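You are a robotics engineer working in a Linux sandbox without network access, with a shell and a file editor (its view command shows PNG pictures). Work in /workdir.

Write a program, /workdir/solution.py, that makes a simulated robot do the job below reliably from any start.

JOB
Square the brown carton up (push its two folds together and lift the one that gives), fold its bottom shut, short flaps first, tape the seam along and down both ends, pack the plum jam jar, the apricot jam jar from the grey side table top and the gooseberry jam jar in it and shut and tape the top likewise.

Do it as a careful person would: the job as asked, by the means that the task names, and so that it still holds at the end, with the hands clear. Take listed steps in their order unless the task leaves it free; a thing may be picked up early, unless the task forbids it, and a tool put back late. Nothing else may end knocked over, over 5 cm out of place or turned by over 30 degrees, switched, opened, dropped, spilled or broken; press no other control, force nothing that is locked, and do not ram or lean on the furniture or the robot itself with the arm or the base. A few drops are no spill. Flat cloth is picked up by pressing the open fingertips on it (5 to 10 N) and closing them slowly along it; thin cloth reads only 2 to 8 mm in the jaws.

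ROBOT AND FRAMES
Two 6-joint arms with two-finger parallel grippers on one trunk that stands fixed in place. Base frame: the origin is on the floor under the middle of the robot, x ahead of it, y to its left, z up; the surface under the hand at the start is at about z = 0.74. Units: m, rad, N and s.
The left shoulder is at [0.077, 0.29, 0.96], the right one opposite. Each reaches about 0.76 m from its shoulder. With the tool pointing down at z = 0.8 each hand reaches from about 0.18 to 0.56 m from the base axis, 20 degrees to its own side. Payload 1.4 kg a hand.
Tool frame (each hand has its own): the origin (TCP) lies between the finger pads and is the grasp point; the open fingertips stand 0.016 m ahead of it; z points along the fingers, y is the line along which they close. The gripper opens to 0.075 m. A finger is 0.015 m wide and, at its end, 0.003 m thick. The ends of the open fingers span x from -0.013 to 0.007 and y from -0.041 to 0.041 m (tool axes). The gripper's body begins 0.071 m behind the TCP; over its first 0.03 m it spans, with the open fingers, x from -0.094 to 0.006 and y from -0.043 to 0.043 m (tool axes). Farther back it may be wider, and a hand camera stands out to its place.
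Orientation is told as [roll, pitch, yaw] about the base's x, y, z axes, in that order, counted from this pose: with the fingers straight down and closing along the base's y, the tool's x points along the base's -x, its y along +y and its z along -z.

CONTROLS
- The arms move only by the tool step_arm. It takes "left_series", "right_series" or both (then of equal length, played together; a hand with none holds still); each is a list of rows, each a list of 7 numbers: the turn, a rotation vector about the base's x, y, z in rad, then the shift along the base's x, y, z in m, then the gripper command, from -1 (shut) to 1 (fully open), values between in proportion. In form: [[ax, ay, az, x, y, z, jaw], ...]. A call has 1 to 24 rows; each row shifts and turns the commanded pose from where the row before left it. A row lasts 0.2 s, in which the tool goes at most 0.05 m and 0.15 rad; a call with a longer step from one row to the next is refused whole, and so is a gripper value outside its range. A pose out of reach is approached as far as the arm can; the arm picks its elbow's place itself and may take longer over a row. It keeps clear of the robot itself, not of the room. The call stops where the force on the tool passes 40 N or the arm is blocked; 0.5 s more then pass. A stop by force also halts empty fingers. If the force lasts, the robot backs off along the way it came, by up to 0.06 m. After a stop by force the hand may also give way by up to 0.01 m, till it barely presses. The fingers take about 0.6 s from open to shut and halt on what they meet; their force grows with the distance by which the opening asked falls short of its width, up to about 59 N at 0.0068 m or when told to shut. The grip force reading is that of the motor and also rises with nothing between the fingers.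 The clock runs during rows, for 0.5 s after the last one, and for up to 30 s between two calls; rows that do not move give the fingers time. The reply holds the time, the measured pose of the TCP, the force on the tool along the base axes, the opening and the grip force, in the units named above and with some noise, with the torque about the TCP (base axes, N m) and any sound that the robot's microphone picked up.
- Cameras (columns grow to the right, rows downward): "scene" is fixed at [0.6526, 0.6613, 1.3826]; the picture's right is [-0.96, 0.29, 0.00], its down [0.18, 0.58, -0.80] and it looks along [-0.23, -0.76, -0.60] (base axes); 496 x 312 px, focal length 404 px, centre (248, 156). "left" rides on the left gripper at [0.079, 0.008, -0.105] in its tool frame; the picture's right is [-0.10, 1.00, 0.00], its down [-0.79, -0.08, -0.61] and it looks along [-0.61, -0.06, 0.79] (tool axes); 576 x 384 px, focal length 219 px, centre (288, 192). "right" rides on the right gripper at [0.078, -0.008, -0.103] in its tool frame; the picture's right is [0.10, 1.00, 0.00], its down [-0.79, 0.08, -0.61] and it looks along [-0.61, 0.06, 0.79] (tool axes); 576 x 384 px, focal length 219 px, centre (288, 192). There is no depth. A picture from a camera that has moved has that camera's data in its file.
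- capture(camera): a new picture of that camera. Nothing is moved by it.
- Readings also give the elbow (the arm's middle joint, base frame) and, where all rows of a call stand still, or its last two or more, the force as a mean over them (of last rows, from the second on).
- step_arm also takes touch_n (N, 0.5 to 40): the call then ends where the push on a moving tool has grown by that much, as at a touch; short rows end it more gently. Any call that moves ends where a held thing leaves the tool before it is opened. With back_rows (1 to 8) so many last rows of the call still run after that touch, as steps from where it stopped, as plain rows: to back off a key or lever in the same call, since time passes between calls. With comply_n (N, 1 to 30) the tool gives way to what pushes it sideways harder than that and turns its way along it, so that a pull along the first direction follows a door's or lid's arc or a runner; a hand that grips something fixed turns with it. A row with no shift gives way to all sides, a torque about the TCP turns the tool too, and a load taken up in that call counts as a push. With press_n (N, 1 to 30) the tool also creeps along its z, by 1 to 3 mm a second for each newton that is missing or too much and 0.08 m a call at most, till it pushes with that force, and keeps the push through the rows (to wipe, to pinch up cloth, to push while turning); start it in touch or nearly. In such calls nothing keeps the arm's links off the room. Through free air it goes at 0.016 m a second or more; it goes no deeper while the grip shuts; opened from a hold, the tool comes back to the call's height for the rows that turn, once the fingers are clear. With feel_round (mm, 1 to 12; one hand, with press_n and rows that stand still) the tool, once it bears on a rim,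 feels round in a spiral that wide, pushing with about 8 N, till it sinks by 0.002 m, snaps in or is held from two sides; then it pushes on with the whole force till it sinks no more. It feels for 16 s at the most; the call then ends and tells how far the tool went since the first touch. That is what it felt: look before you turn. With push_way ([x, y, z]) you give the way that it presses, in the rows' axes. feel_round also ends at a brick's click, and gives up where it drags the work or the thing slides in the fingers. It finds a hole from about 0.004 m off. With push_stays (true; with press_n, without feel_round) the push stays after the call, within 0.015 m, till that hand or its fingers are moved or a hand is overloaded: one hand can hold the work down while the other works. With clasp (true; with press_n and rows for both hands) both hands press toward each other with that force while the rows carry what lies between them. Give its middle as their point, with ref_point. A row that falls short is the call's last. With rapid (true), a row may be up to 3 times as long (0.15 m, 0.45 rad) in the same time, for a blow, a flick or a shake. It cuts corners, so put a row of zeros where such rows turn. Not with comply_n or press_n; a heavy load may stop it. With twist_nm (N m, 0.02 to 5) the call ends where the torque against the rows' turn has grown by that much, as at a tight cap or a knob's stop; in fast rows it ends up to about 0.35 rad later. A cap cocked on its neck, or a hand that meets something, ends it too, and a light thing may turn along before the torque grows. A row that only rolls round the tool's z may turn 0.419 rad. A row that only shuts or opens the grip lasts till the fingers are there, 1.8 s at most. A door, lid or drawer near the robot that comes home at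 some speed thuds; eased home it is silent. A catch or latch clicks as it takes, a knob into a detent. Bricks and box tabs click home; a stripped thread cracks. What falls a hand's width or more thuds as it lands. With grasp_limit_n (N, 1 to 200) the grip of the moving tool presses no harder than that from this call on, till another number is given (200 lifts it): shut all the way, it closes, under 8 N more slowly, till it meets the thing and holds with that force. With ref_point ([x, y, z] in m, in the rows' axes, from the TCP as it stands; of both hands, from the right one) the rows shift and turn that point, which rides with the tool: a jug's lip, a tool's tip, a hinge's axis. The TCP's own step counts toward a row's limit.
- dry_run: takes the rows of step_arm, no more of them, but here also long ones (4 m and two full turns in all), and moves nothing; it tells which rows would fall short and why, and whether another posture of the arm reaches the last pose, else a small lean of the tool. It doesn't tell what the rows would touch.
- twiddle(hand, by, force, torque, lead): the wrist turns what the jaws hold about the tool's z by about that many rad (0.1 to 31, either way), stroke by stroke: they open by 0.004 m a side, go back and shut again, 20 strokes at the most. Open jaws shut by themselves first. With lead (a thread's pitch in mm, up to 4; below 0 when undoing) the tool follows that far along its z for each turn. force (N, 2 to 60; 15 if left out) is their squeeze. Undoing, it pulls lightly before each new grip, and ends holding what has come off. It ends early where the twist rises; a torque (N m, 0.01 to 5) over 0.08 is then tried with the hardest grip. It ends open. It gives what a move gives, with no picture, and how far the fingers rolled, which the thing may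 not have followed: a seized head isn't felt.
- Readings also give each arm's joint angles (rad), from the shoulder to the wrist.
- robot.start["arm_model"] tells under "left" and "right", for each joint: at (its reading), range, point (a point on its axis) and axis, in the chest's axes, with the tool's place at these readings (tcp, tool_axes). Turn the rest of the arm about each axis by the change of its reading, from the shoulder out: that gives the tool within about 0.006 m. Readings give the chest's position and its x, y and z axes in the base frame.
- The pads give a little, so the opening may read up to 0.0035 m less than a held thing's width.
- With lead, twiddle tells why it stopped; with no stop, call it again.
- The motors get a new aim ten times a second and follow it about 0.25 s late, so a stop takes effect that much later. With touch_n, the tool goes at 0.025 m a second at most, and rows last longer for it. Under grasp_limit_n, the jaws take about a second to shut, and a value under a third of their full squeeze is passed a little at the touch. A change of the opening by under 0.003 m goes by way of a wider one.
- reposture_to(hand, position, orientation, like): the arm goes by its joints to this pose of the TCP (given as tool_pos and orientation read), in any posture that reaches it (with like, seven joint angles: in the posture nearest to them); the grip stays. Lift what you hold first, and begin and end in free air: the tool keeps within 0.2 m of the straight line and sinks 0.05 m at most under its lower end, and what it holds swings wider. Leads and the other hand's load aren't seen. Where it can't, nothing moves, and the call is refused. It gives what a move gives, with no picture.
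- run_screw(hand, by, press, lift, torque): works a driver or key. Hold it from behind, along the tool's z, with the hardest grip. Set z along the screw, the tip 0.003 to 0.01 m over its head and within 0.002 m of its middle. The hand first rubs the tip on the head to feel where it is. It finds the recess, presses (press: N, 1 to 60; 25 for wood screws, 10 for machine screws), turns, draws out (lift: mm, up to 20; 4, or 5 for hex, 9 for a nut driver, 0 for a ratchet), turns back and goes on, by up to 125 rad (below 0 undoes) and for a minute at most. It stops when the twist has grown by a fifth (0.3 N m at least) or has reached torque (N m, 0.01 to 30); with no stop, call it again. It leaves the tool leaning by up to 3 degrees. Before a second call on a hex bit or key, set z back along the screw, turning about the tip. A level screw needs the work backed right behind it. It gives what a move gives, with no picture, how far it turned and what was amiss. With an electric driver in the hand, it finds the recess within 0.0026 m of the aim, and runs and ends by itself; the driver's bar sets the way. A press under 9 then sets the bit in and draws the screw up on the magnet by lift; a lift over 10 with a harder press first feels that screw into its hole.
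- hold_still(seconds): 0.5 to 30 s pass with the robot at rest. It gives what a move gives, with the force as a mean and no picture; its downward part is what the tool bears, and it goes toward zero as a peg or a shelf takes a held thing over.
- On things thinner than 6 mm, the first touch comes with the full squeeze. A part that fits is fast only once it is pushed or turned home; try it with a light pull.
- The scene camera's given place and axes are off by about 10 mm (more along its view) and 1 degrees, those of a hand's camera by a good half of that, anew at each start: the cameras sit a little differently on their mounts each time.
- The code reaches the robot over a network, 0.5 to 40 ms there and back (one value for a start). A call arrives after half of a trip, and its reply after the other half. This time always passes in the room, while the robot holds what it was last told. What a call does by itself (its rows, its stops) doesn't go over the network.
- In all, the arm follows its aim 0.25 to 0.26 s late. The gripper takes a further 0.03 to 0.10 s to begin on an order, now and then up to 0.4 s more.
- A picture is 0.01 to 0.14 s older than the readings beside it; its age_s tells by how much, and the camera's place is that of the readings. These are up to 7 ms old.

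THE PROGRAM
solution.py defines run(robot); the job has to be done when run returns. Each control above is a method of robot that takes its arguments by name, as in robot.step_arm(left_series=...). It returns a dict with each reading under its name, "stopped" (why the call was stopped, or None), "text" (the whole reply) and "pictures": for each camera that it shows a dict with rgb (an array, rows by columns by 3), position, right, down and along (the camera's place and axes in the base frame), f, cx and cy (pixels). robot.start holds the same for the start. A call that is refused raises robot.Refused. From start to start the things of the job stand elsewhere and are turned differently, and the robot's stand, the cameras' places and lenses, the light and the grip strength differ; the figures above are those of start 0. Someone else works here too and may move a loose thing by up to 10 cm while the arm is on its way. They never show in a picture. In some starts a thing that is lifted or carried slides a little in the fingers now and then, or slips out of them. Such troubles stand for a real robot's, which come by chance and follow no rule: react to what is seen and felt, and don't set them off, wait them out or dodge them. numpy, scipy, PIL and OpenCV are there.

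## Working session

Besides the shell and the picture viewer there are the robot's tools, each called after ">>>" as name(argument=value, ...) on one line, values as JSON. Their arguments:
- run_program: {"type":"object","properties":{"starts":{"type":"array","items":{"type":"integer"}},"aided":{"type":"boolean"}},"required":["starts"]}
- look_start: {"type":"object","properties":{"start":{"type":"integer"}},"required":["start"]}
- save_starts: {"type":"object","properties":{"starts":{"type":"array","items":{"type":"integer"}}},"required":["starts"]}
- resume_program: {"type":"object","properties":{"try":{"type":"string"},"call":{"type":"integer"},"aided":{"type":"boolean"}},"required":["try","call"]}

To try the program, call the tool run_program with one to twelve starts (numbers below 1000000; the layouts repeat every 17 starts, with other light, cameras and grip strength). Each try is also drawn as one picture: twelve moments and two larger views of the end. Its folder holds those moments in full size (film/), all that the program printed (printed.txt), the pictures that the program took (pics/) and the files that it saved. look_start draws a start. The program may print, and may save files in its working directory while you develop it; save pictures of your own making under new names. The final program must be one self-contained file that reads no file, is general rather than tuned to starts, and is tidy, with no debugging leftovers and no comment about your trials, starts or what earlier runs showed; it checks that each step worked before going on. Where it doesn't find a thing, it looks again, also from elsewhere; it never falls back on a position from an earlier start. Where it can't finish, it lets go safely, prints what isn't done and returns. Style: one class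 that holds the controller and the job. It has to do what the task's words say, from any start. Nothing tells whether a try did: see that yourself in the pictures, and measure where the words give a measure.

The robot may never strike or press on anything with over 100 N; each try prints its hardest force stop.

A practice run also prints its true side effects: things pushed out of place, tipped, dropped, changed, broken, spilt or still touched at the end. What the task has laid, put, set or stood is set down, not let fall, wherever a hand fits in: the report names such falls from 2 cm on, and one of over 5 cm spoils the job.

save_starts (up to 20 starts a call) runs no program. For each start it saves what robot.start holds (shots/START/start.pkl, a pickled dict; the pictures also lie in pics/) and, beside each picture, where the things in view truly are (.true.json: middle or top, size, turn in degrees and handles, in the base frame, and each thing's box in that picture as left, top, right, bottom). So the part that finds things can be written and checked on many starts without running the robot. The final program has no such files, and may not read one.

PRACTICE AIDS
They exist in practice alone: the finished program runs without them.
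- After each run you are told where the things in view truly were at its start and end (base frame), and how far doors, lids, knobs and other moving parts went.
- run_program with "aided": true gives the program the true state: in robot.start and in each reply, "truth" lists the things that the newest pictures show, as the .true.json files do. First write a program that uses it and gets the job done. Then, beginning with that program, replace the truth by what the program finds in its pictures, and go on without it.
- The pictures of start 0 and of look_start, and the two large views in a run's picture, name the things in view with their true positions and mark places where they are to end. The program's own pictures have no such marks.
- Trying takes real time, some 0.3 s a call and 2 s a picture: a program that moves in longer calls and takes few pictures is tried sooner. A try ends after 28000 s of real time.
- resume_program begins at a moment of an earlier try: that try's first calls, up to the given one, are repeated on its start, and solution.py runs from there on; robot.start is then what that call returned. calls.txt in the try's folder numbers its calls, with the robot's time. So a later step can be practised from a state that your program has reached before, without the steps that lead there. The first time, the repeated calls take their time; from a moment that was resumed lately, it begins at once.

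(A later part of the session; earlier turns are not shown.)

```bash
cd /workdir && wc src/*.py dev.py off.py solution.py && cat solution.py && cat src/c_motion.py
```

```text
  198  1236  8030 src/a_geometry.py
  155  1086  7535 src/b_things.py
  419  2723 22999 src/c_motion.py
  140  1200  9626 src/d_carton.py
  178  1433 12400 src/e_flaps.py
  102   719  5734 src/f_tape.py
  108   709  6106 src/g_jars.py
  129   571  9324 dev.py
   27   113  1849 off.py
   11    36   680 solution.py
 1467  9826 84283 total
import sys; sys.path.insert(0,'/workdir')
from dev import *
def job(s):
    short,long=s.upper_flaps(); s.park('right'); s.look('right'); s.truth_carton()
    s.fold_long(short['left']); s.ck('long')
    s.take_gun(1); s.look('left'); s.truth_carton(); s.ck('ready')
    s.tape_seam(); s.look('left'); s.truth_carton(); s.ck('taped')
    s.lay_gun(vec(0.36,-0.315,0.769),turn(-np.pi/2*UP)); s.park('right'); top,way=s.seam(); ac=np.cross(way,UP)
    s.peek('left',top+0.07*way,way*0.7+0.7*UP,(0.15,0.22)); s.park('left')
    s.peek('right',top-0.09*way,-way*0.7+0.5*UP-0.4*ac,(0.15,0.22)); s.look('scene'); s.truth_carton(); s.ck('seen')
def run(robot): job(Dev(robot,'062',564))


class Unfinished(Exception):
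    """A step of the job could not be done."""


class Slipped(Unfinished):
    """A thing is not where the hand had it or went for it."""


class CartonPacker:
    """Squares, tapes, packs and shuts the carton with two soft arms, their cameras and a tape gun."""

    def __init__(self, robot):
        self.robot = robot
        self.reply = robot.start
        self.random = np.random.default_rng(0)
        self.errors = {h: ERROR_MEAN.copy() for h in HANDS}
        self.sent = {h: self.read_pose(h) for h in HANDS}
        self.aim = {h: self.joints(h) for h in HANDS}
        self.jaw = {h: 1.0 for h in HANDS}
        self.slack = {h: np.zeros(6) for h in HANDS}
        self.trim = {h: np.zeros(6) for h in HANDS}
        self.push = {h: np.zeros(3) for h in HANDS}
        self.held = {h: None for h in HANDS}
        self.mount = {}
        for h in HANDS:
            (p, R), view = self.read_pose(h), self.raw_view(robot.start, h)
            self.mount[h] = R.T @ (view['place'] - p), R.T @ view['axes']
        self.obstacles, self.gun, self.jars, self.table = {}, None, {}, None
        self.origin, self.axes, self.opening, self.flaps = None, None, FLAT, {}

    # ------------------------------------------------------------ readings

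    def read_pose(self, hand):
        R = Rotation.from_euler('xyz', self.reply[hand + '_orientation']).as_matrix() @ np.diag([-1.0, 1, -1])
        return np.array(self.reply[hand + '_tool_pos'], float), R

    def joints(self, hand):
        return solve_arm(hand, *self.read_pose(hand))

    def pose(self, hand):
        return true_pose(hand, self.joints(hand), self.errors[hand])

    def aimed(self, hand):
        return true_pose(hand, self.aim[hand], self.errors[hand])

    def posture(self, hand, p, R):
        return readings_for(hand, p, R, self.errors[hand])

    def width(self, hand):
        return self.reply[hand + '_width']

    def working_point(self, hand):
        return (self.held[hand] or {}).get('point', TIP)

    def load_torque(self, hand, q):
        held = self.held[hand]
        return joint_torque(hand, q, held['weight'] * UP, held['middle']) if held else np.zeros(6)

    def exerted(self, hand, point=None):
        """The force that the hand exerts at a point, from how far its joints give."""
        q, point = self.joints(hand), self.working_point(hand) if point is None else point
        give = solve_arm(hand, *self.sent[hand]) - q - self.slack[hand] * FRICTION - self.load_torque(hand, q) / STIFFNESS
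        levers = np.array([joint_torque(hand, q, axis, point) for axis in np.eye(3)]).T
        noise = STIFFNESS * FRICTION
        return np.linalg.lstsq(levers / noise[:, None], give * STIFFNESS / noise, rcond=None)[0]

    # ------------------------------------------------------------ moving

    def command(self, hand, q, push):
        """The pose to ask for so that the soft joints come to q, given friction, load and push."""
        torque = joint_torque(hand, q, push, self.working_point(hand)) + self.load_torque(hand, q)
        q = q + self.slack[hand] * FRICTION + self.trim[hand] + torque / STIFFNESS
        return chain(hand, np.clip(q, LIMITS[:, 0] + 0.002, LIMITS[:, 1] - 0.002))[:2]

    def play(self, tracks, jaws=None, pushes=None):
        """Take the hands through postures, one a row, while their pushes change evenly to the given ones."""
        start, goals = dict(self.push), {h: [] for h in tracks}
        self.jaw.update(jaws or {})
        self.push.update(pushes or {})
        for h, track in tracks.items():
            for i, q in enumerate(track):
                step, self.aim[h] = q - self.aim[h], q
                self.slack[h] = np.clip(self.slack[h] + step / 0.002, -1, 1)
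                self.trim[h] = self.trim[h] * np.exp(-np.abs(step) / 0.15)
                goals[h].append(self.command(h, q, start[h] + (self.push[h] - start[h]) * (i + 1) / len(track)))
        self.send(goals)

    def send(self, goals):
        """Ask for the poses in turn. A flap that slips from between open fingers stops a call, but not the move."""
        while any(goals.values()):
            rows, steps = {h: [] for h in goals}, 0
            while len(rows[next(iter(goals))]) < 24 and steps < len(next(iter(goals.values()))):
                legs = {h: (rotvec(goals[h][steps][1] @ self.sent[h][1].T), goals[h][steps][0] - self.sent[h][0]) for h in goals}
                parts = int(max(max(np.linalg.norm(a) / 0.148, np.linalg.norm(d) / 0.049) for a, d in legs.values())) + 1
                for h, (a, d) in legs.items():
                    rows[h].append([float(x) for x in (*a / parts, *d / parts, self.jaw[h])])
                    self.sent[h] = self.sent[h][0] + d / parts, turn(a / parts) @ self.sent[h][1]
                steps += parts == 1
            self.reply = self.robot.step_arm(**{h + '_series': rows[h] for h in goals})
            why = self.reply['stopped'] or ('out of reach' if 'out of reach' in self.reply['text'] else None)
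            if why:
                self.sent.update({h: self.read_pose(h) for h in goals})
                slipped = re.search(r'row (\d+) \((\w+) hand\): the held thing left', why)
                if not slipped or self.held[slipped[2]]:
                    for h in goals:
                        self.aim[h], self.slack[h], self.trim[h], self.push[h] = self.joints(h), np.zeros(6), np.zeros(6), np.zeros(3)
                    raise (Slipped if slipped else Unfinished)(f'a move was cut short: {why}')
                steps = min(steps, int(slipped[1])) - 1
            goals = {h: poses[max(steps, 0):] for h, poses in goals.items()}

    def go(self, step=0.02, swing=0.1, jaws=None, pushes=None, rest=0, **paths):
        """Move one hand or both along straight pieces through their lists of poses (p, R)."""
        tracks = {h: [] for h in paths}
        now = {h: self.aimed(h) for h in paths}
        for poses in zip(*paths.values()):
            legs = {h: (p - now[h][0], rotvec(R @ now[h][1].T)) for h, (p, R) in zip(paths, poses)}
            count = int(max(max(np.linalg.norm(d) / step, np.linalg.norm(a) / swing) for d, a in legs.values())) + 1
            share = np.arange(1, count + 1)[:, None] / count
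            for (h, (d, a)), pose in zip(legs.items(), poses):
                tracks[h] += list(self.posture(h, now[h][0] + share * d, turn(share * a) @ now[h][1]))
                now[h] = pose
        for h, track in tracks.items():
            if joint_margin(np.array(track)).min() < -0.05:
                raise Unfinished(f'the {h} arm does not reach that far')
            track += track[-1:] * rest
        self.play(tracks, jaws, pushes)

    def shift(self, hand, by, **options):
        p, R = self.aimed(hand)
        self.go(**{hand: [(p + by, R)]}, **options)

    def stay(self, rows=1, jaws=None, pushes=None):
        hands = list({**(jaws or {}), **(pushes or {})}) or HANDS
        self.play({h: [self.aim[h]] * rows for h in hands}, jaws, pushes)

    def bear(self, hand, push):
        """Change a hand's push by small steps, since a big one reads as a blocked arm."""
        start = self.push[hand]
        count = int(np.linalg.norm(push - start) / 4) + 1
        for k in range(count):
            self.stay(2, pushes={hand: start + (push - start) * (k + 1) / count}); self.show(hand)

    def settle(self, *hands, within=0.001, tries=4):
        """Work off what the joints' friction leaves of the way."""
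        for _ in range(tries):
            late = [h for h in hands if np.linalg.norm(self.pose(h)[0] - self.aimed(h)[0]) > within]
            if not late:
                return
            for h in late:
                miss = self.aim[h] - self.joints(h)
                way = np.where(np.abs(miss) > 0.001, np.sign(miss), 0)
                onward = way * self.slack[h] > 0.9
                self.trim[h] = np.clip(self.trim[h] + np.where(onward, miss, 0.3 * miss), -0.05, 0.05)
                self.slack[h] = np.where(way == 0, self.slack[h], way)
            self.play({h: [self.aim[h]] for h in late})

    # ------------------------------------------------------------ keeping clear

    def balls(self, hand, q, width=None):
        """Centres and radii of balls round the forearm, the hand and what it holds."""
        width = self.width(hand) if width is None else width
        p, R = true_pose(hand, q, self.errors[hand])
        points = chain(hand, q + self.errors[hand][:6])[2]
        shape = hand_balls(hand, width)
        shape = np.vstack([[(-0.003, s * (width / 2 + 0.002), 0.007, 0.009) for s in (-1, 1)], shape])
        if self.held[hand]:
            shape = np.vstack([shape, self.held[hand]['balls']])
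        elbow, knuckle, wrist = (points[..., i, None, :] for i in (2, 3, 4))
        arm = [elbow + np.linspace(0, 1, 6)[:, None] * (knuckle - elbow), (knuckle + wrist) / 2]
        centres = np.concatenate([p[..., None, :] + shape[:, :3] @ np.swapaxes(R, -1, -2)] + arm, -2)
        return centres, np.r_[shape[:, 3], [0.04] * 6, 0.045]

    def carton_distance(self, P):
        Q = (P - self.origin) @ self.axes
        return np.minimum.reduce([box_distance((Q - origin) @ axes, low, high)
                                  for origin, axes, low, high in carton_panels(self.opening, self.flaps).values()])

    def gaps(self, hand, q, width=None, ignore=(), other=None, tips=True):
        """The free room round the arm at each posture, by obstacle."""
        P, radii = self.balls(hand, q, width)
        if not tips:
            P, radii = P[..., 2:, :], radii[2:]
        trunk = [box_distance(P, vec(-0.06, -0.415, 0.82), vec(0.165, 0.415, 0.86)),
                 box_distance(P, vec(-0.2, -0.12, 0.8), vec(0.1, 0.12, 1.6))]
        trunk += [post_distance(P, shoulder(h), 0.06, 1.0) for h in HANDS]
        room = {'table': P[..., 2] - TABLE, 'trunk': np.minimum.reduce(trunk) - 0.015}
        room.update({name: distance(P) for name, distance in self.obstacles.items() if name not in ignore})
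        if self.origin is not None and 'carton' not in ignore:
            room['carton'] = self.carton_distance(P)
        if 'arm' not in ignore:
            centres, sizes = self.balls(OTHER[hand], self.aim[OTHER[hand]] if other is None else other)
            square = np.sum(P * P, -1)[..., None] - 2 * P @ np.swapaxes(centres, -1, -2) + np.sum(centres ** 2, -1)[..., None, :]
            sizes = sizes + 0.025 * (sizes > 0.039)
            room['arm'] = (np.sqrt(np.maximum(square, 0)) - sizes).min(-1) - 0.008 - 0.025 * (radii > 0.039)
        return {name: (distance - radii).min(-1) for name, distance in room.items()}

    def room(self, hand, q, **options):
        return np.minimum.reduce(list(self.gaps(hand, q, **options).values()))

    def route(self, hand, goal, width, ignore=()):
        """Postures that lead to the goal through free air, or None. Two trees of ways grow till they meet."""
        start = self.aim[hand]
        ends = self.gaps(hand, np.array([start, goal]), width, ignore)

        def advance(a, b, wanted):
            q = np.linspace(a, b, int(np.abs(b - a).max() / 0.04) + 2)
            near = [np.abs(q - end).max(1) * 2 * wanted - 0.002 for end in (start, goal)]
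            free = np.all([gap >= np.minimum(wanted, np.minimum(ends[name][0] + near[0], ends[name][1] + near[1]))
                           for name, gap in self.gaps(hand, q, width, ignore).items()], 0)
            return b if free.all() else q[max(free.argmin() - 2, 0)]

        def grow(tree, target, wanted):
            way = min(tree, key=lambda way: np.abs(way[-1] - target).max())
            reached = advance(way[-1], target, wanted)
            if np.abs(reached - way[-1]).max() > 0.05:
                tree.append(way + [reached])
            return way + [reached]

        trees, target = [[[start]], [[goal]]], start
        for attempt in range(900):
            side, wanted, spread = attempt % 2, 0.025 if attempt < 200 else 0.012, self.random.uniform(0.1, 0.7)
            if attempt:
                base = trees[side][self.random.integers(len(trees[side]))][-1]
                target = base + self.random.uniform(0, 0.5) * ((goal, start)[side] - base)
                p = true_pose(hand, target, self.errors[hand])[0] + spread * (self.random.normal(size=3) * 0.12 + 0.2 * UP)
                target = self.posture(hand, p, true_pose(hand, target + 0.4 * spread * self.random.normal(size=6), self.errors[hand])[1])
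                if joint_margin(target) < 0.03 or p[2] > 1.15:
                    continue
            out = grow(trees[side], target, wanted)
            back = grow(trees[1 - side], out[-1], wanted)
            if back[-1] is out[-1]:
                way, stops = (out + back[-2::-1])[::1 - 2 * side], [0]
                while stops[-1] < len(way) - 1:
                    stops.append(next(k for k in range(len(way) - 1, stops[-1], -1)
                                      if k == stops[-1] + 1 or advance(way[stops[-1]], way[k], wanted) is way[k]))
                return [way[k] for k in stops[1:]]
        return None

    def travel(self, hand, p, R, jaw=None, ignore=(), pace=0.1):
        """Bring a hand to a pose through free air."""
        jaw = self.jaw[hand] if jaw is None else jaw
        width = self.width(hand) if self.held[hand] else max(self.width(hand), (jaw + 1) * 0.0375)
        stops = self.route(hand, self.posture(hand, p, R), width, ignore)
        if stops is None:
            raise Unfinished(f'the {hand} arm finds no free way')
        track = []
        for a, b in zip([self.aim[hand]] + stops, stops):
            track += list(np.linspace(a, b, int(np.abs(b - a).max() / pace) + 2)[1:])
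        if len(track) > 2:
            track[-1:] = [0.35 * track[-2] + 0.65 * track[-1], 0.1 * track[-2] + 0.9 * track[-1], track[-1]]
        self.play({hand: track}, {hand: jaw})

    def best(self, hand, p, R, cost, width=0.0, enough=0.02, **options):
        """Of candidates (rows), each a series of poses (columns), the one with most reach and room at least cost:
        its score and its number, which is None if there is none."""
        q = self.posture(hand, p, np.broadcast_to(R, p.shape + (3,)))
        margin = joint_margin(q).min(1)
        score = 2 * np.minimum(margin, 0.3) - cost
        order = [i for i in np.argsort(-score) if margin[i] > 0.03]
        best = (-np.inf, None)
        for first in range(0, len(order), 100):
            batch = np.array(order[first:first + 100])
            if score[batch[0]] + 1 < best[0]:
                break
            room = self.room(hand, q[batch], width=width, **options).min(1)
            total = np.where(room > 0, score[batch] + np.minimum(room / enough, 1), -np.inf)
            best = max(best, (total.max(), batch[total.argmax()]), key=lambda b: b[0])
        return best

    def choose(self, what, *candidates, **options):
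        i = self.best(*candidates, **options)[1]
        if i is None:
            raise Unfinished(f'{what} is out of reach')
        return i

    def park(self, hand):
        self.travel(hand, vec(0.27, -0.42 * SIDE[hand], 0.99), frame(-UP, x=-X))

    # ------------------------------------------------------------ looking

    @staticmethod
    def raw_view(reply, name):
        picture = reply['pictures'][name]
        left, _, right = np.linalg.svd(np.column_stack([picture[k] for k in ('right', 'down', 'along')]))
        return {'name': name, 'rgb': np.asarray(picture['rgb']), 'place': np.array(picture['position'], float),
                'axes': left @ right, 'f': picture['f'], 'centre': vec(picture['cx'], picture['cy'])}

    def placed(self, view, errors):
        """The view with its camera where it truly is, given its arm's errors."""
        p, R = true_pose(view['name'], view['q'], errors)
        place, axes = self.mount[view['name']]
        return {**view, 'place': p + R @ (place + errors[6:9]), 'axes': R @ turn(errors[9:12]) @ axes,
                'f': view['lens'] * (1 + errors[22])}

    def look(self, name):
        if name in HANDS:
            self.play({name: [self.aim[name]]})
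        view = self.raw_view(self.robot.capture(camera=name), name)
        colour = cv2.GaussianBlur(view['rgb'].astype(np.float32), (0, 0), 0.5)
        view.update(warm=colour[..., 0] - colour[..., 2], grey=colour.mean(2))
        if name not in HANDS:
            return view
        place, axes = self.mount[name]
        R = view['axes'] @ axes.T
        view.update(q=solve_arm(name, view['place'] - R @ place, R), width=self.width(name), lens=view['f'])
        return self.placed(view, self.errors[name])

    def viewpoints(self, hand, target, distances, count=3000, steep=0.5):
        """Tool poses, in reach and in free air, from which the hand's camera has the target in its clear half."""
        draw = self.random.uniform
        R = leaning(draw(-np.pi, np.pi, count), 1.4 * np.sqrt(draw(0, 1, count)), draw(-np.pi, np.pi, count))
        sight = spin(R, unit(np.stack([draw(-0.35, -0.15, count), draw(-0.3, 0.3, count), np.ones(count)], 1)))
        p = target - sight * draw(*distances, count)[:, None] - R @ self.mount[hand][0]
        q = self.posture(hand, p, R)
        good = np.nonzero((joint_margin(q) > 0.12) & (sight[:, 2] < -steep))[0][:count // 12]
        good = good[self.room(hand, q[good], width=0.075) > 0.03]
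        return p[good], R[good], q[good]

    def flat_edges(self, view, origin, axes, reach):
        """Marks of the flat carton that show in a view: their numbers, where they show and their normals."""
        points, outward, slot = flat_marks()
        pixels, normals = edge_normals(view, origin + points @ axes.T, np.cross(UP, outward) @ axes.T, outward @ axes.T)
        found, drop = steepest_drop(view['warm'], pixels, normals, reach)
        inside, outside = sample(view['warm'], found - 2 * normals), sample(view['grey'], found + 3.5 * normals)
        good = in_sight(view, pixels) & (drop > 0.12 * inside) & (inside > 35) & np.where(slot, reach < 4, outside > 70)
        return np.nonzero(good)[0], (found - 0.55 * normals)[good], normals[good]

    def calibrate(self, views, reaches=(24, 12, 6, 3, 2)):
        """Fit both arms' errors and the flat carton's place to views of the carton and of the fingertips."""
        points = flat_marks()[0]
        tips = {h: fingertip_pixels([v for v in views if v['name'] == h]) for h in HANDS}
        apexes = np.array([(0.006, -0.0391, 0.016), (0.006, 0.0391, 0.016)])
        mean, spread = np.r_[ERROR_MEAN, ERROR_MEAN, 0, 0, 0], np.r_[ERROR_SPREAD, ERROR_SPREAD, 0.03, 0.03, 0.1]

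        def unpack(z):
            x = mean + z * spread
            return {'left': x[:23], 'right': x[23:46]}, self.origin + np.r_[x[46:48], 0], turn(x[48] * UP) @ self.axes

        def misses(z, marks):
            errors, origin, axes = unpack(z)
            return [np.sum((project(self.placed(v, errors[v['name']]), origin + points[i] @ axes.T) - at) * n, 1)
                    for v, (i, at, n) in zip(views, marks)]

        def residuals(z, marks, scale):
            errors, parts = unpack(z)[0], [z, 0.35 * softened(np.concatenate(misses(z, marks)), scale)]
            for h in HANDS:
                view = self.placed(next(v for v in views if v['name'] == h), errors[h])
                p, R = true_pose(h, view['q'], errors[h])
                if tips[h] is not None:
                    parts.append((project(view, p + apexes @ R.T) - tips[h]).ravel() / 0.3)
            return np.concatenate(parts)

        z = np.zeros(len(mean))
        for reach in reaches:
            errors, origin, axes = unpack(z)
            marks = [self.flat_edges(self.placed(v, errors[v['name']]), origin, axes, reach) for v in views]
            z = least_squares(residuals, z, args=(marks, max(0.5, reach / 6)), max_nfev=6).x
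        agreeing = [np.sum(np.abs(m) < 1) for m in misses(z, marks)]
        self.errors, self.origin, self.axes = unpack(z)
        return agreeing

    def survey(self, hand, count):
        """Views of the flat carton from postures as unlike as can be."""
        p, R, q = self.viewpoints(hand, self.origin - 0.07 * self.axes[:, 0], (0.22, 0.36), count=6000)
        taken = [self.aim[hand]]
        for _ in range(count):
            taken.append(q[np.linalg.norm((q[:, None] - taken) * (2, 2, 2, 1.5, 1.5, 0.7), axis=2).min(1).argmax()])
        views = []
        for goal in sorted(taken[1:], key=lambda g: g[5]):
            self.travel(hand, *true_pose(hand, goal, self.errors[hand]), jaw=1.0)
            views.append(self.look(hand))
        return views

    def refit_flat(self, views, reaches=(20, 10, 5, 3, 2)):
        """Fit the flat carton's place to new views. Returns how many marks agree."""
        points = flat_marks()[0]

        def placed(x):
            return self.origin + np.r_[x[:2], 0], turn(x[2] * UP) @ self.axes

        def misses(x, marks):
            origin, axes = placed(x)
            return np.concatenate([np.sum((project(v, origin + points[i] @ axes.T) - at) * n, 1)
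                                   for v, (i, at, n) in zip(views, marks)])

        x = np.zeros(3)
        for reach in reaches:
            marks = [self.flat_edges(v, *placed(x), reach) for v in views]
            x = least_squares(lambda x: np.r_[softened(misses(x, marks), max(0.7, reach / 5)), x / (0.03, 0.03, 0.2)],
                              x, x_scale=(1, 1, 6)).x
        agreeing = np.sum(np.abs(misses(x, marks)) < 1.5)
        self.origin, self.axes = placed(x)
        return agreeing

    def look_at(self, hand, target, distances=(0.2, 0.3), steep=0.6):
        """A view of a target from the handiest place."""
        p, R, q = self.viewpoints(hand, target, distances, steep=steep)
        i = np.linalg.norm(q - self.aim[hand], axis=1).argmin()
        self.travel(hand, p[i], R[i])
        return self.look(hand)

    def drag_flat(self, by, angle, hand='right'):
        """Slide and turn the flat carton under two open fingertips."""
        middle = self.origin + self.axes @ vec(-0.07, 0, 0.013)
        R = leaning(*grid([0.0], [0.0], np.arange(-3.1, 3.1, 0.1)))
        turns = np.array([np.eye(3)] * 2 + [turn(angle * UP)])
        series = turns @ R[:, None]
        p = middle + np.array([0.035 * UP, 0 * UP, by]) - series @ TIP
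        i = self.choose('the flat carton', hand, p, series, 0.3 * np.abs(R[:, :, 1] @ self.axes[:, 1]), width=0.075, tips=False)
        self.travel(hand, p[i, 0], series[i, 0], jaw=1.0)
        self.go(**{hand: [(p[i, 1], series[i, 1])]}, step=0.006)
        self.stay(2, pushes={hand: -4 * UP}); self.show(hand)
        self.stay(2, pushes={hand: -4 * UP + 2.5 * unit(by)})
        self.go(**{hand: [(p[i, 2], series[i, 2])]}, step=0.006, swing=0.04, rest=1); self.show(hand)
        self.shift(hand, 0.04 * UP, step=0.012, pushes={hand: np.zeros(3)})
        self.origin = middle + by + turn(angle * UP) @ (self.origin - middle)
        self.axes = turn(angle * UP) @ self.axes
```

```bash
cd /workdir && cat src/e_flaps.py src/f_tape.py
```

```text
    # ------------------------------------------------------------ flaps

    def seam(self):
        """Middle of the upper face, and the direction along it from the right hand's end to the left hand's."""
        along = self.axes[:, 0]
        return self.middle() + (DEEP + CARD) / 2 * UP, along * np.sign(along @ (shoulder('left') - self.middle()))

    def upper_flaps(self):
        """The short flaps and the long flaps that are uppermost, each by the hand that folds it."""
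        end, way = 'top' if self.axes[2, 1] > 0 else 'bottom', self.seam()[1]
        short = sorted(('left', 'right'), key=lambda wall: self.panel(wall)[1][:, 2] @ way)
        long = sorted(('front', 'back'), key=lambda wall: self.panel(wall)[1][:, 2] @ np.cross(way, UP))
        return [{hand: (wall, end) for hand, wall in zip(HANDS, walls)} for walls in (short, long)]

    def flap_axes(self, name, angle):
        return self.axes @ carton_panels(self.opening, {name: angle})[name][1]

    def plan_stroke(self, hand, name, angles, aside, leans, cost, other=None, radius=0.057, widths=PADS_APART):
        """Poses at which the outer pad holds a flap at each angle. The candidates (rows) lean ahead and sideways."""
        along, _, inward = self.panel(name[0])[1].T
        origin, axes = carton_panels(self.opening, {name: angles})[name][:2]
        _, out, inner = np.moveaxis(self.axes @ axes, -1, 0)
        ahead, sideways, flip = (np.broadcast_to(a, (len(cost), len(angles)))[..., None] for a in leans)
        R = frame(np.tan(ahead) * inward + np.tan(sideways) * along - UP, y=flip * (inward * np.cos(ahead) + UP * np.sin(ahead)))
        lead = CARD / 2 + 0.008 * np.abs(np.sum(R[..., 0] * inner, -1)) + 0.003 * np.maximum(-np.sum(flip * R[..., 1] * inner, -1), 0)
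        p = self.at(*origin) + radius * out + aside - lead[..., None] * inner - spin(R, TIP - flip * Y * np.reshape(widths, (-1, 1)) / 2)
        i = self.choose(f'the {" ".join(name)} flap', hand, p, R, cost, PADS_APART, 0.006, tips=False, other=other,
                        ignore=['arm'] if other is None else [])
        print('stroke',hand,name,f(np.r_[ahead[i,-1],sideways[i,-1],flip[i,-1]],1))
        return list(zip(p[i], R[i]))

    def straddle(self, plans):
        """Bring the fingers down wide on both sides of upright flaps, and narrow them for the stroke."""
        for hand, ((p, R), *_) in plans.items():
            self.travel(hand, p + 0.035 * UP, R, jaw=jaw_for(0.056))
        self.go(**{h: plan[:1] for h, plan in plans.items()}, step=0.007)
        if max((self.pose(h)[0] - self.aimed(h)[0]) @ UP for h in plans) > 0.008:
            raise Unfinished('a finger came down on the edge of a flap')
        self.settle(*plans)
        self.stay(3, jaws={h: jaw_for(PADS_APART) for h in plans})

    def lag(self, hand):
        """How far the hand's working point is from its aim."""
        (p, R), (goal, G), point = self.pose(hand), self.aimed(hand), self.working_point(hand)
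        return goal + G @ point - p - R @ point

    def strokes(self, names, angles, plans, force, steps):
        """Push flaps through planned steps. The hands wait for each other, and their sideways pushes cancel."""
        def needed(angle):
            return force * np.interp(angle, np.radians([-5, 0, 6, 20]), [0, 0.2, 0.6, 1])

        def reached(hand, k):
            return angles[hand][k] - self.lag(hand) @ self.flap_axes(names[hand], angles[hand][k])[:, 2] / 0.057

        for k in steps:
            for attempt in range(5):
                pushes = {}
                for h in names:
                    was = reached(h, k - (attempt == 0))
                    push = self.exerted(h) @ self.flap_axes(names[h], was)[:, 2] + needed(angles[h][k]) - needed(was)
                    pushes[h] = np.clip(push, 0.6 * needed(angles[h][k]), 1.5 * force) * self.flap_axes(names[h], angles[h][k])[:, 2]
                if len(names) == 2:
                    h = max(names, key=lambda h: angles[h][k])
                    out, limit = self.flap_axes(names[h], angles[h][k])[:, 1], 0.45 * np.linalg.norm(pushes[h])
                    pushes[h] = pushes[h] + out * np.clip(-sum(pushes.values())[:2] @ out[:2] / (out[:2] @ out[:2] + 0.1), -limit, limit)
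                self.go(**{h: plans[h][k:k + 1] for h in names}, step=0.004, pushes=pushes)
                print('   ',k,*['%s %d>%d'%(h[0],np.degrees(angles[h][k]),np.degrees(reached(h,k)))+f(self.exerted(h)@self.flap_axes(names[h],reached(h,k)),1) for h in names],file=LOG)
                if all(reached(h, k) > angles[h][k] - 0.08 for h in names):
                    break
            else:
                raise Unfinished('a flap does not give')
            if k%4==2: self.look('left'); self.state()

    def fold_short(self):
        """Fold both short flaps at once. They spring half way back."""
        names = self.upper_flaps()[0]
        angles = np.radians([-5, 0, 6, 13, 20, 28, 37, 47, 58, 70, 80, 90, 99])
        before, plans, other = dict(self.flaps), {}, None
        self.flaps.update({name: np.maximum(angles, 0) for name in names.values()})
        for hand in ('right', 'left'):
            ahead, sideways, flip = grid(np.arange(0.2, 1.05, 0.1) if hand == 'left' else [0.0], np.arange(-0.9, 0.91, 0.1), (-1, 1))
            aside = np.clip(0.05 * (self.opening - np.pi / 2), -0.01, 0.01) * self.panel(names[hand][0])[1][:, 0]
            plans[hand] = self.plan_stroke(hand, names[hand], angles, aside, (ahead[:, None], sideways[:, None], flip[:, None]),
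                                           np.abs(ahead - 0.6) + 0.5 * np.abs(sideways), other)
            other = np.array([self.posture(hand, *pose) for pose in plans[hand]])
        self.flaps = before
        self.straddle(plans)
        self.strokes(names, {h: angles for h in HANDS}, plans, 4.5, range(1, len(angles)))
        self.go(**{h: plans[h][11:6:-1] + [(plans[h][7][0] + 0.015 * UP, plans[h][7][1])] for h in HANDS}, step=0.008,
                pushes={h: np.zeros(3) for h in HANDS})
        self.flaps.update({name: np.radians(56) for name in names.values()})

    def overfold(self, name):
        """Pinch a half folded short flap against its wall, so far that it springs back to shut."""
        along, _, inward = self.panel(name[0])[1].T
        angles = np.radians([40, 55, 70, 85, 100, 115, 130, 140, 155])
        radii = vec(0.065, 0.06, 0.06, 0.06, 0.06, 0.058, 0.055, 0.052, 0.05)
        reach, heights = radii * np.sin(angles), radii * np.cos(angles) + 0.003
        widths = np.minimum(0.075, reach + CARD + vec(1, 1, 1, 1, 1, 0.01, 0.004, 0, 0))
        sideways, flip, ease = grid(np.arange(-0.3, 0.31, 0.1), (-1, 1), np.arange(0, 0.5, 0.1))
        R = frame(np.tan(sideways)[:, None] * along - UP, y=flip[:, None] * inward)[:, None]
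        tips = (self.panel(name)[0] + (reach + CARD / 2)[:, None] * inward + heights[:, None] * UP
                + 0.035 * np.sign(R[..., 0] @ along)[..., None] * along)
        outward = unit(np.cross(tips - shoulder('right'), UP)) * (ease[:, None] * np.maximum(heights, 0) / heights[0])[..., None]
        R = turn(outward) @ R
        p = tips - spin(R, TIP + (flip[:, None] * widths / 2)[..., None] * Y)
        i = self.choose(f'the {" ".join(name)} flap', 'right', p, R, np.abs(sideways) + 0.7 * ease, 0.075, ignore=['carton'])
        path = list(zip(p[i], R[i])); print('pinch',sideways[i],flip[i],ease[i])
        self.travel('right', path[0][0] + 0.005 * UP, path[0][1], jaw=1.0)
        self.go(right=path[:1], step=0.008)
        self.settle('right')
        self.go(right=path[1:5], step=0.005, pushes={'right': -3 * UP})
        for pose, width, force in zip(path[5:], widths[5:], (3, 3, 1.5, 1.5)):
            self.go(right=[pose], step=0.005, jaws={'right': jaw_for(width)}, pushes={'right': -force * UP}, rest=1)
        self.robot.hold_still(seconds=20)
        self.go(right=path[4:5], step=0.008, jaws={'right': 1.0}, pushes={'right': np.zeros(3)})
        self.go(right=[path[2], (path[0][0] + 0.005 * UP, path[0][1])], step=0.012)
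        self.flaps[name] = np.pi / 2

    def fold_long(self, short=None):
        """Fold both long flaps, the near one ahead, and keep them down under the two fingertips of the left hand.
        A short flap that would spring up is first pressed down, till the near flap covers it."""
        names, way = self.upper_flaps()[1], self.seam()[1]
        near = np.radians([-5, 0, 6, 12, 18, 25, 33, 42, 50, 58, 66, 77, 88])
        far = np.radians([-5, 0, 6, 12, 18, 25, 33, 40, 42, 42, 43, 48, 55, 62, 69, 76, 83, 90])
        wait = len(near) if short else 0
        angles = {'right': np.r_[near, [np.pi / 2] * (wait + len(far) - len(near))], 'left': far}
        before, plans = dict(self.flaps), {}
        sense = np.sign(self.panel(names['left'][0])[1][:, 0] @ way)
        sideways, flip = grid(np.arange(0.4, 1.15, 0.1), (-1, 1))
        self.flaps.update({names['right']: np.maximum(angles['right'][wait:], 0), names['left']: np.maximum(far, 0)})
        if short:
            self.flaps[short] = np.pi / 2
        plans['left'] = self.plan_stroke('left', names['left'], far, 0.065 * way,
                                         (0.0, -sense * sideways[:, None], flip[:, None]), np.abs(sideways - 0.9))
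        pressing = self.plan_pressing(short, plans['left'][0][1]) if short else []
        other = np.array([self.posture('left', *pose) for pose in pressing[-1:] * wait + plans['left']])
        self.flaps.update({names['right']: np.maximum(angles['right'], 0), names['left']: np.r_[np.zeros(wait), np.maximum(far, 0)]})
        ahead, sideways, flip = grid(np.arange(0.2, 1.05, 0.1), np.arange(-0.3, 0.71, 0.1), (-1, 1))
        share = np.interp(angles['right'], np.radians([0, 60]), [0.3, 1])
        plans['right'] = self.plan_stroke('right', names['right'], angles['right'], (0.02 if short else 0.037) * way,
                                          (ahead[:, None] * share, -sense * sideways[:, None], flip[:, None]),
                                          np.abs(ahead - 0.5) + np.abs(sideways - 0.2), other, 0.054,
                                          np.where(angles['right'] < np.pi / 2, PADS_APART, 0))
        self.flaps = before
        across = np.cross(way, UP)
        if short:
            self.travel('left', *pressing[0], jaw=-1.0)
            self.go(left=pressing[1:], step=0.005, pushes={'left': -5 * UP})
            self.show('left'); self.bear('left', -15 * UP - 2.5 * across); self.look('left'); self.state()
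            self.flaps[short] = np.pi / 2
        moving = {h: names[h] for h in (('right',) if short else HANDS)}
        self.straddle({h: plans[h] for h in moving})
        self.strokes(moving, angles, plans, 7.0, range(1, len(near)))
        self.go(right=plans['right'][-1:], step=0.003, jaws={'right': -1.0}, pushes={'right': -9 * UP + 2 * across})
        self.flaps[names['right']] = np.pi / 2
        if short:
            self.go(left=pressing[:1], step=0.008, pushes={'left': np.zeros(3)})
            self.straddle({'left': plans['left']})
            self.bear('right', -17 * UP + 3.5 * across)
        self.strokes({'left': names['left']}, angles, plans, 7.0, range(len(near) - wait + bool(short), len(far) - 1))
        self.go(left=plans['left'][-1:], step=0.003, pushes={'left': -13 * UP}, rest=1); self.show(*HANDS); self.look('left'); self.state()
        self.flaps[names['left']] = np.pi / 2
        p, R = plans['right'][-1]
        self.go(right=[(p - 0.06 * R[:, 2], R)], step=0.01, pushes={'right': np.zeros(3)})
        p, R = plans['left'][-1]
        turns = turn(np.arange(0, 0.6, 0.05)[:, None] * unit(np.cross(R[:, 2], -UP))) @ R
        places = p + R @ TIP - turns @ TIP
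        i = self.choose('the seam', 'left', places[:, None], turns[:, None], 3 * np.abs(turns[:, 2, 2] + 0.89), PADS_APART, ignore=['carton', 'arm']); print('steep',np.arccos(-turns[i,2,2]))
        self.go(left=[(places[i], turns[i])], swing=0.05); self.show('left'); self.look('left'); self.state()

    def plan_pressing(self, name, R):
        """Poses that take a half folded short flap down onto the jars under the shut fingers."""
        angles = np.radians([25, 50, 70, 90, 104])
        out = self.flap_axes(name, angles)[..., 1]
        tips = self.panel(name)[0] + 0.05 * out + 0.02 * np.cross(self.seam()[1], UP) + 0.005 * UP
        return [(tip - R @ TIP, R) for tip in tips]

    # ------------------------------------------------------------ the tape gun

    def note_gun(self, middle, axes):
        self.gun = middle, axes
        self.obstacles['gun'] = lambda P: gun_distance((P - middle) @ axes)

    def take_gun(self, sense):
        """Grip the lying gun by its handle and lift it."""
        middle, axes = self.gun
        grip, A = gun_grip(sense)
        p, R = middle + axes @ grip, axes @ A.T
        self.travel('right', p + 0.07 * UP, R, jaw=0.5)
        self.go(right=[(p, R)], step=0.012)
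        self.settle('right')
        self.stay(6, jaws={'right': -1.0})
        del self.obstacles['gun']
        self.held['right'] = {'weight': 4.0, 'middle': A @ (vec(0.03, -0.005, 0) - grip), 'point': A @ (ROLLER - grip),
                              'balls': np.column_stack([(GUN_BALLS[:, :3] - grip) @ A.T, GUN_BALLS[:, 3]]), 'grip': grip, 'axes': A}
        self.shift('right', 0.06 * UP, step=0.008)

    def lay_gun(self, middle, axes):
        held = self.held['right']
        p, R = middle + axes @ held['grip'], axes @ held['axes'].T
        self.travel('right', p + 0.05 * UP, R, pace=0.07)
        self.go(right=[(p + 0.001 * UP, R)], step=0.006)
        self.held['right'] = None
        self.stay(2, jaws={'right': -1.0})
        self.stay(4, jaws={'right': 0.5})
        self.shift('right', 0.07 * UP)
        self.note_gun(middle, axes)

    def gun_pose(self, roller, way, lean):
        """Tool pose with the roller at a place and the gun's handle raised by lean from the way it is drawn."""
        held = self.held['right']
        R = frame(np.cross(UP, way), x=-np.cos(lean) * way - np.sin(lean) * UP) @ held['axes'].T
        return roller - R @ held['point'], R

    def roller(self):
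        p, R = self.pose('right')
        return p + R @ self.held['right']['point']

    def plan_steadying(self, top, way, gun_postures):
        """Poses that bring one pad of the left hand down on the far flap, clear of the passing gun."""
        across = np.cross(way, UP)
        azimuth, tilt, roll, along = grid(bearing(-across) + np.arange(-0.2, 0.91, 0.1), np.arange(0.6, 1.15, 0.1),
                                          (-np.pi / 2, np.pi / 2), (0.0, 0.02, 0.04, 0.06, 0.075))
        R = leaning(azimuth, tilt, roll)
        upper = np.sign(R[:, 2, 1, None]) * Y * 0.0375
        p = top + along[:, None] * way + 0.052 * across - spin(R, TIP + upper)
        lower = (p + spin(R, TIP - upper * 1.1) - top) @ across - 0.01 * np.abs(R[:, :, 0] @ across)
        p = np.repeat(p[:, None], len(gun_postures), 1)
        i = self.choose('the far flap, beside the gun,', 'left', p, R[:, None], 9 * (lower < SHORT / 2 + CARD + 0.004) + 3 * np.abs(along - 0.04), 0.075, 0.02,
                        ignore=['carton'], other=gun_postures)
        print('steady',f(np.r_[azimuth[i]-bearing(-across),tilt[i],roll[i],along[i],lower[i]],3))
        return [(p[i, 0] + 0.02 * UP + 0.012 * across, R[i]), (p[i, 0] + 0.008 * UP, R[i]), (p[i, 0], R[i])]

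    def tape_seam(self):
        """Draw one strip up the end wall, along the seam and down the other end wall."""
        top, way = self.seam()
        radius, half, press = ROLLER_RADIUS, LONG / 2 + CARD, 6.0

        def pose(x, z, lean):
            return self.gun_pose(top + x * way + z * UP, way, np.radians(lean))

        def draw(x, z, lean, push=None, step=0.005, rest=0, counter=None):
            pushes = {} if push is None else {'right': push[0] * way + push[1] * UP}
            paths = {'right': [pose(x, z, lean)]}
            if counter is not None:
                pushes['left'], paths['left'] = counter[0] * way + counter[1] * UP, [self.aimed('left')]
            self.go(**paths, step=step, swing=0.05, pushes=pushes, rest=rest); Taper(self,top,way).rep('%d %d'%(x*1000,z*1000))
            return (self.roller() - top) @ way, (self.roller() - top) @ UP

        ahead = [(-0.03, radius, 90), (0.01, radius, 80), (0.05, radius, 68), (half, radius, 50), (half + radius, -0.05, 48), (half + 0.045, -0.03, 59)]
        steadying = self.plan_steadying(top, way, np.array([self.posture('right', *pose(*a)) for a in ahead]))
        start = -half - radius
        self.travel('right', *pose(start - 0.02, -0.05, 97))
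        draw(start - 0.006, -0.05, 97)
        self.settle('right')
        draw(start, -0.05, 97, (press, 0), rest=4, counter=(-2, -19))
        wall = draw(start, -0.003, 97, (press, 1))[0]
        draw(wall + 0.002, radius + 0.008, 97, (1.2, 0), 0.003)
        edge = wall + radius - 0.004
        draw(edge + 0.006, radius + 0.008, 97, (0.3, 0), 0.003, counter=(0, -12))
        draw(edge + 0.008, radius, 97, (0.3, -press), 0.002)
        level = draw(-0.03, radius, 90)[1]; self.ck('half')
        self.shift('left', -0.04 * self.aimed('left')[1][:, 2], step=0.008, pushes={'left': np.zeros(3)})
        self.travel('left', *steadying[0], jaw=1.0)
        self.go(left=steadying[1:], step=0.004)
        self.stay(3, pushes={'left': -11 * UP})
        x = draw(half - 0.022, level, 54)[0]
        x = draw(2 * half - 0.032 - x, level, 50)[0]; self.ck('edge')
        draw(x, level, 50, (0, -0.5), rest=2)
        draw(half + radius + 0.004, level, 48, (0, 0), 0.003)
        draw(half + radius + 0.004, -0.012, 47, (0, 0), 0.003)
        self.settle('right', within=0.002)
        draw(half + radius - 0.003, -0.014, 47, (-press, -0.5), 0.001, rest=2, counter=(3, -11))
        wall = draw(half + radius - 0.003, -0.055, 47, (-press, -1))[0]; self.ck('down')
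        draw(wall, -0.055, 59)
        draw(wall + 0.006, -0.055, 59, (0, 0), 0.002, rest=2, counter=(0, -11))
        draw(wall + 0.04, -0.03, 59)
        self.go(left=steadying[1::-1], step=0.006, pushes={'left': np.zeros(3)})
```

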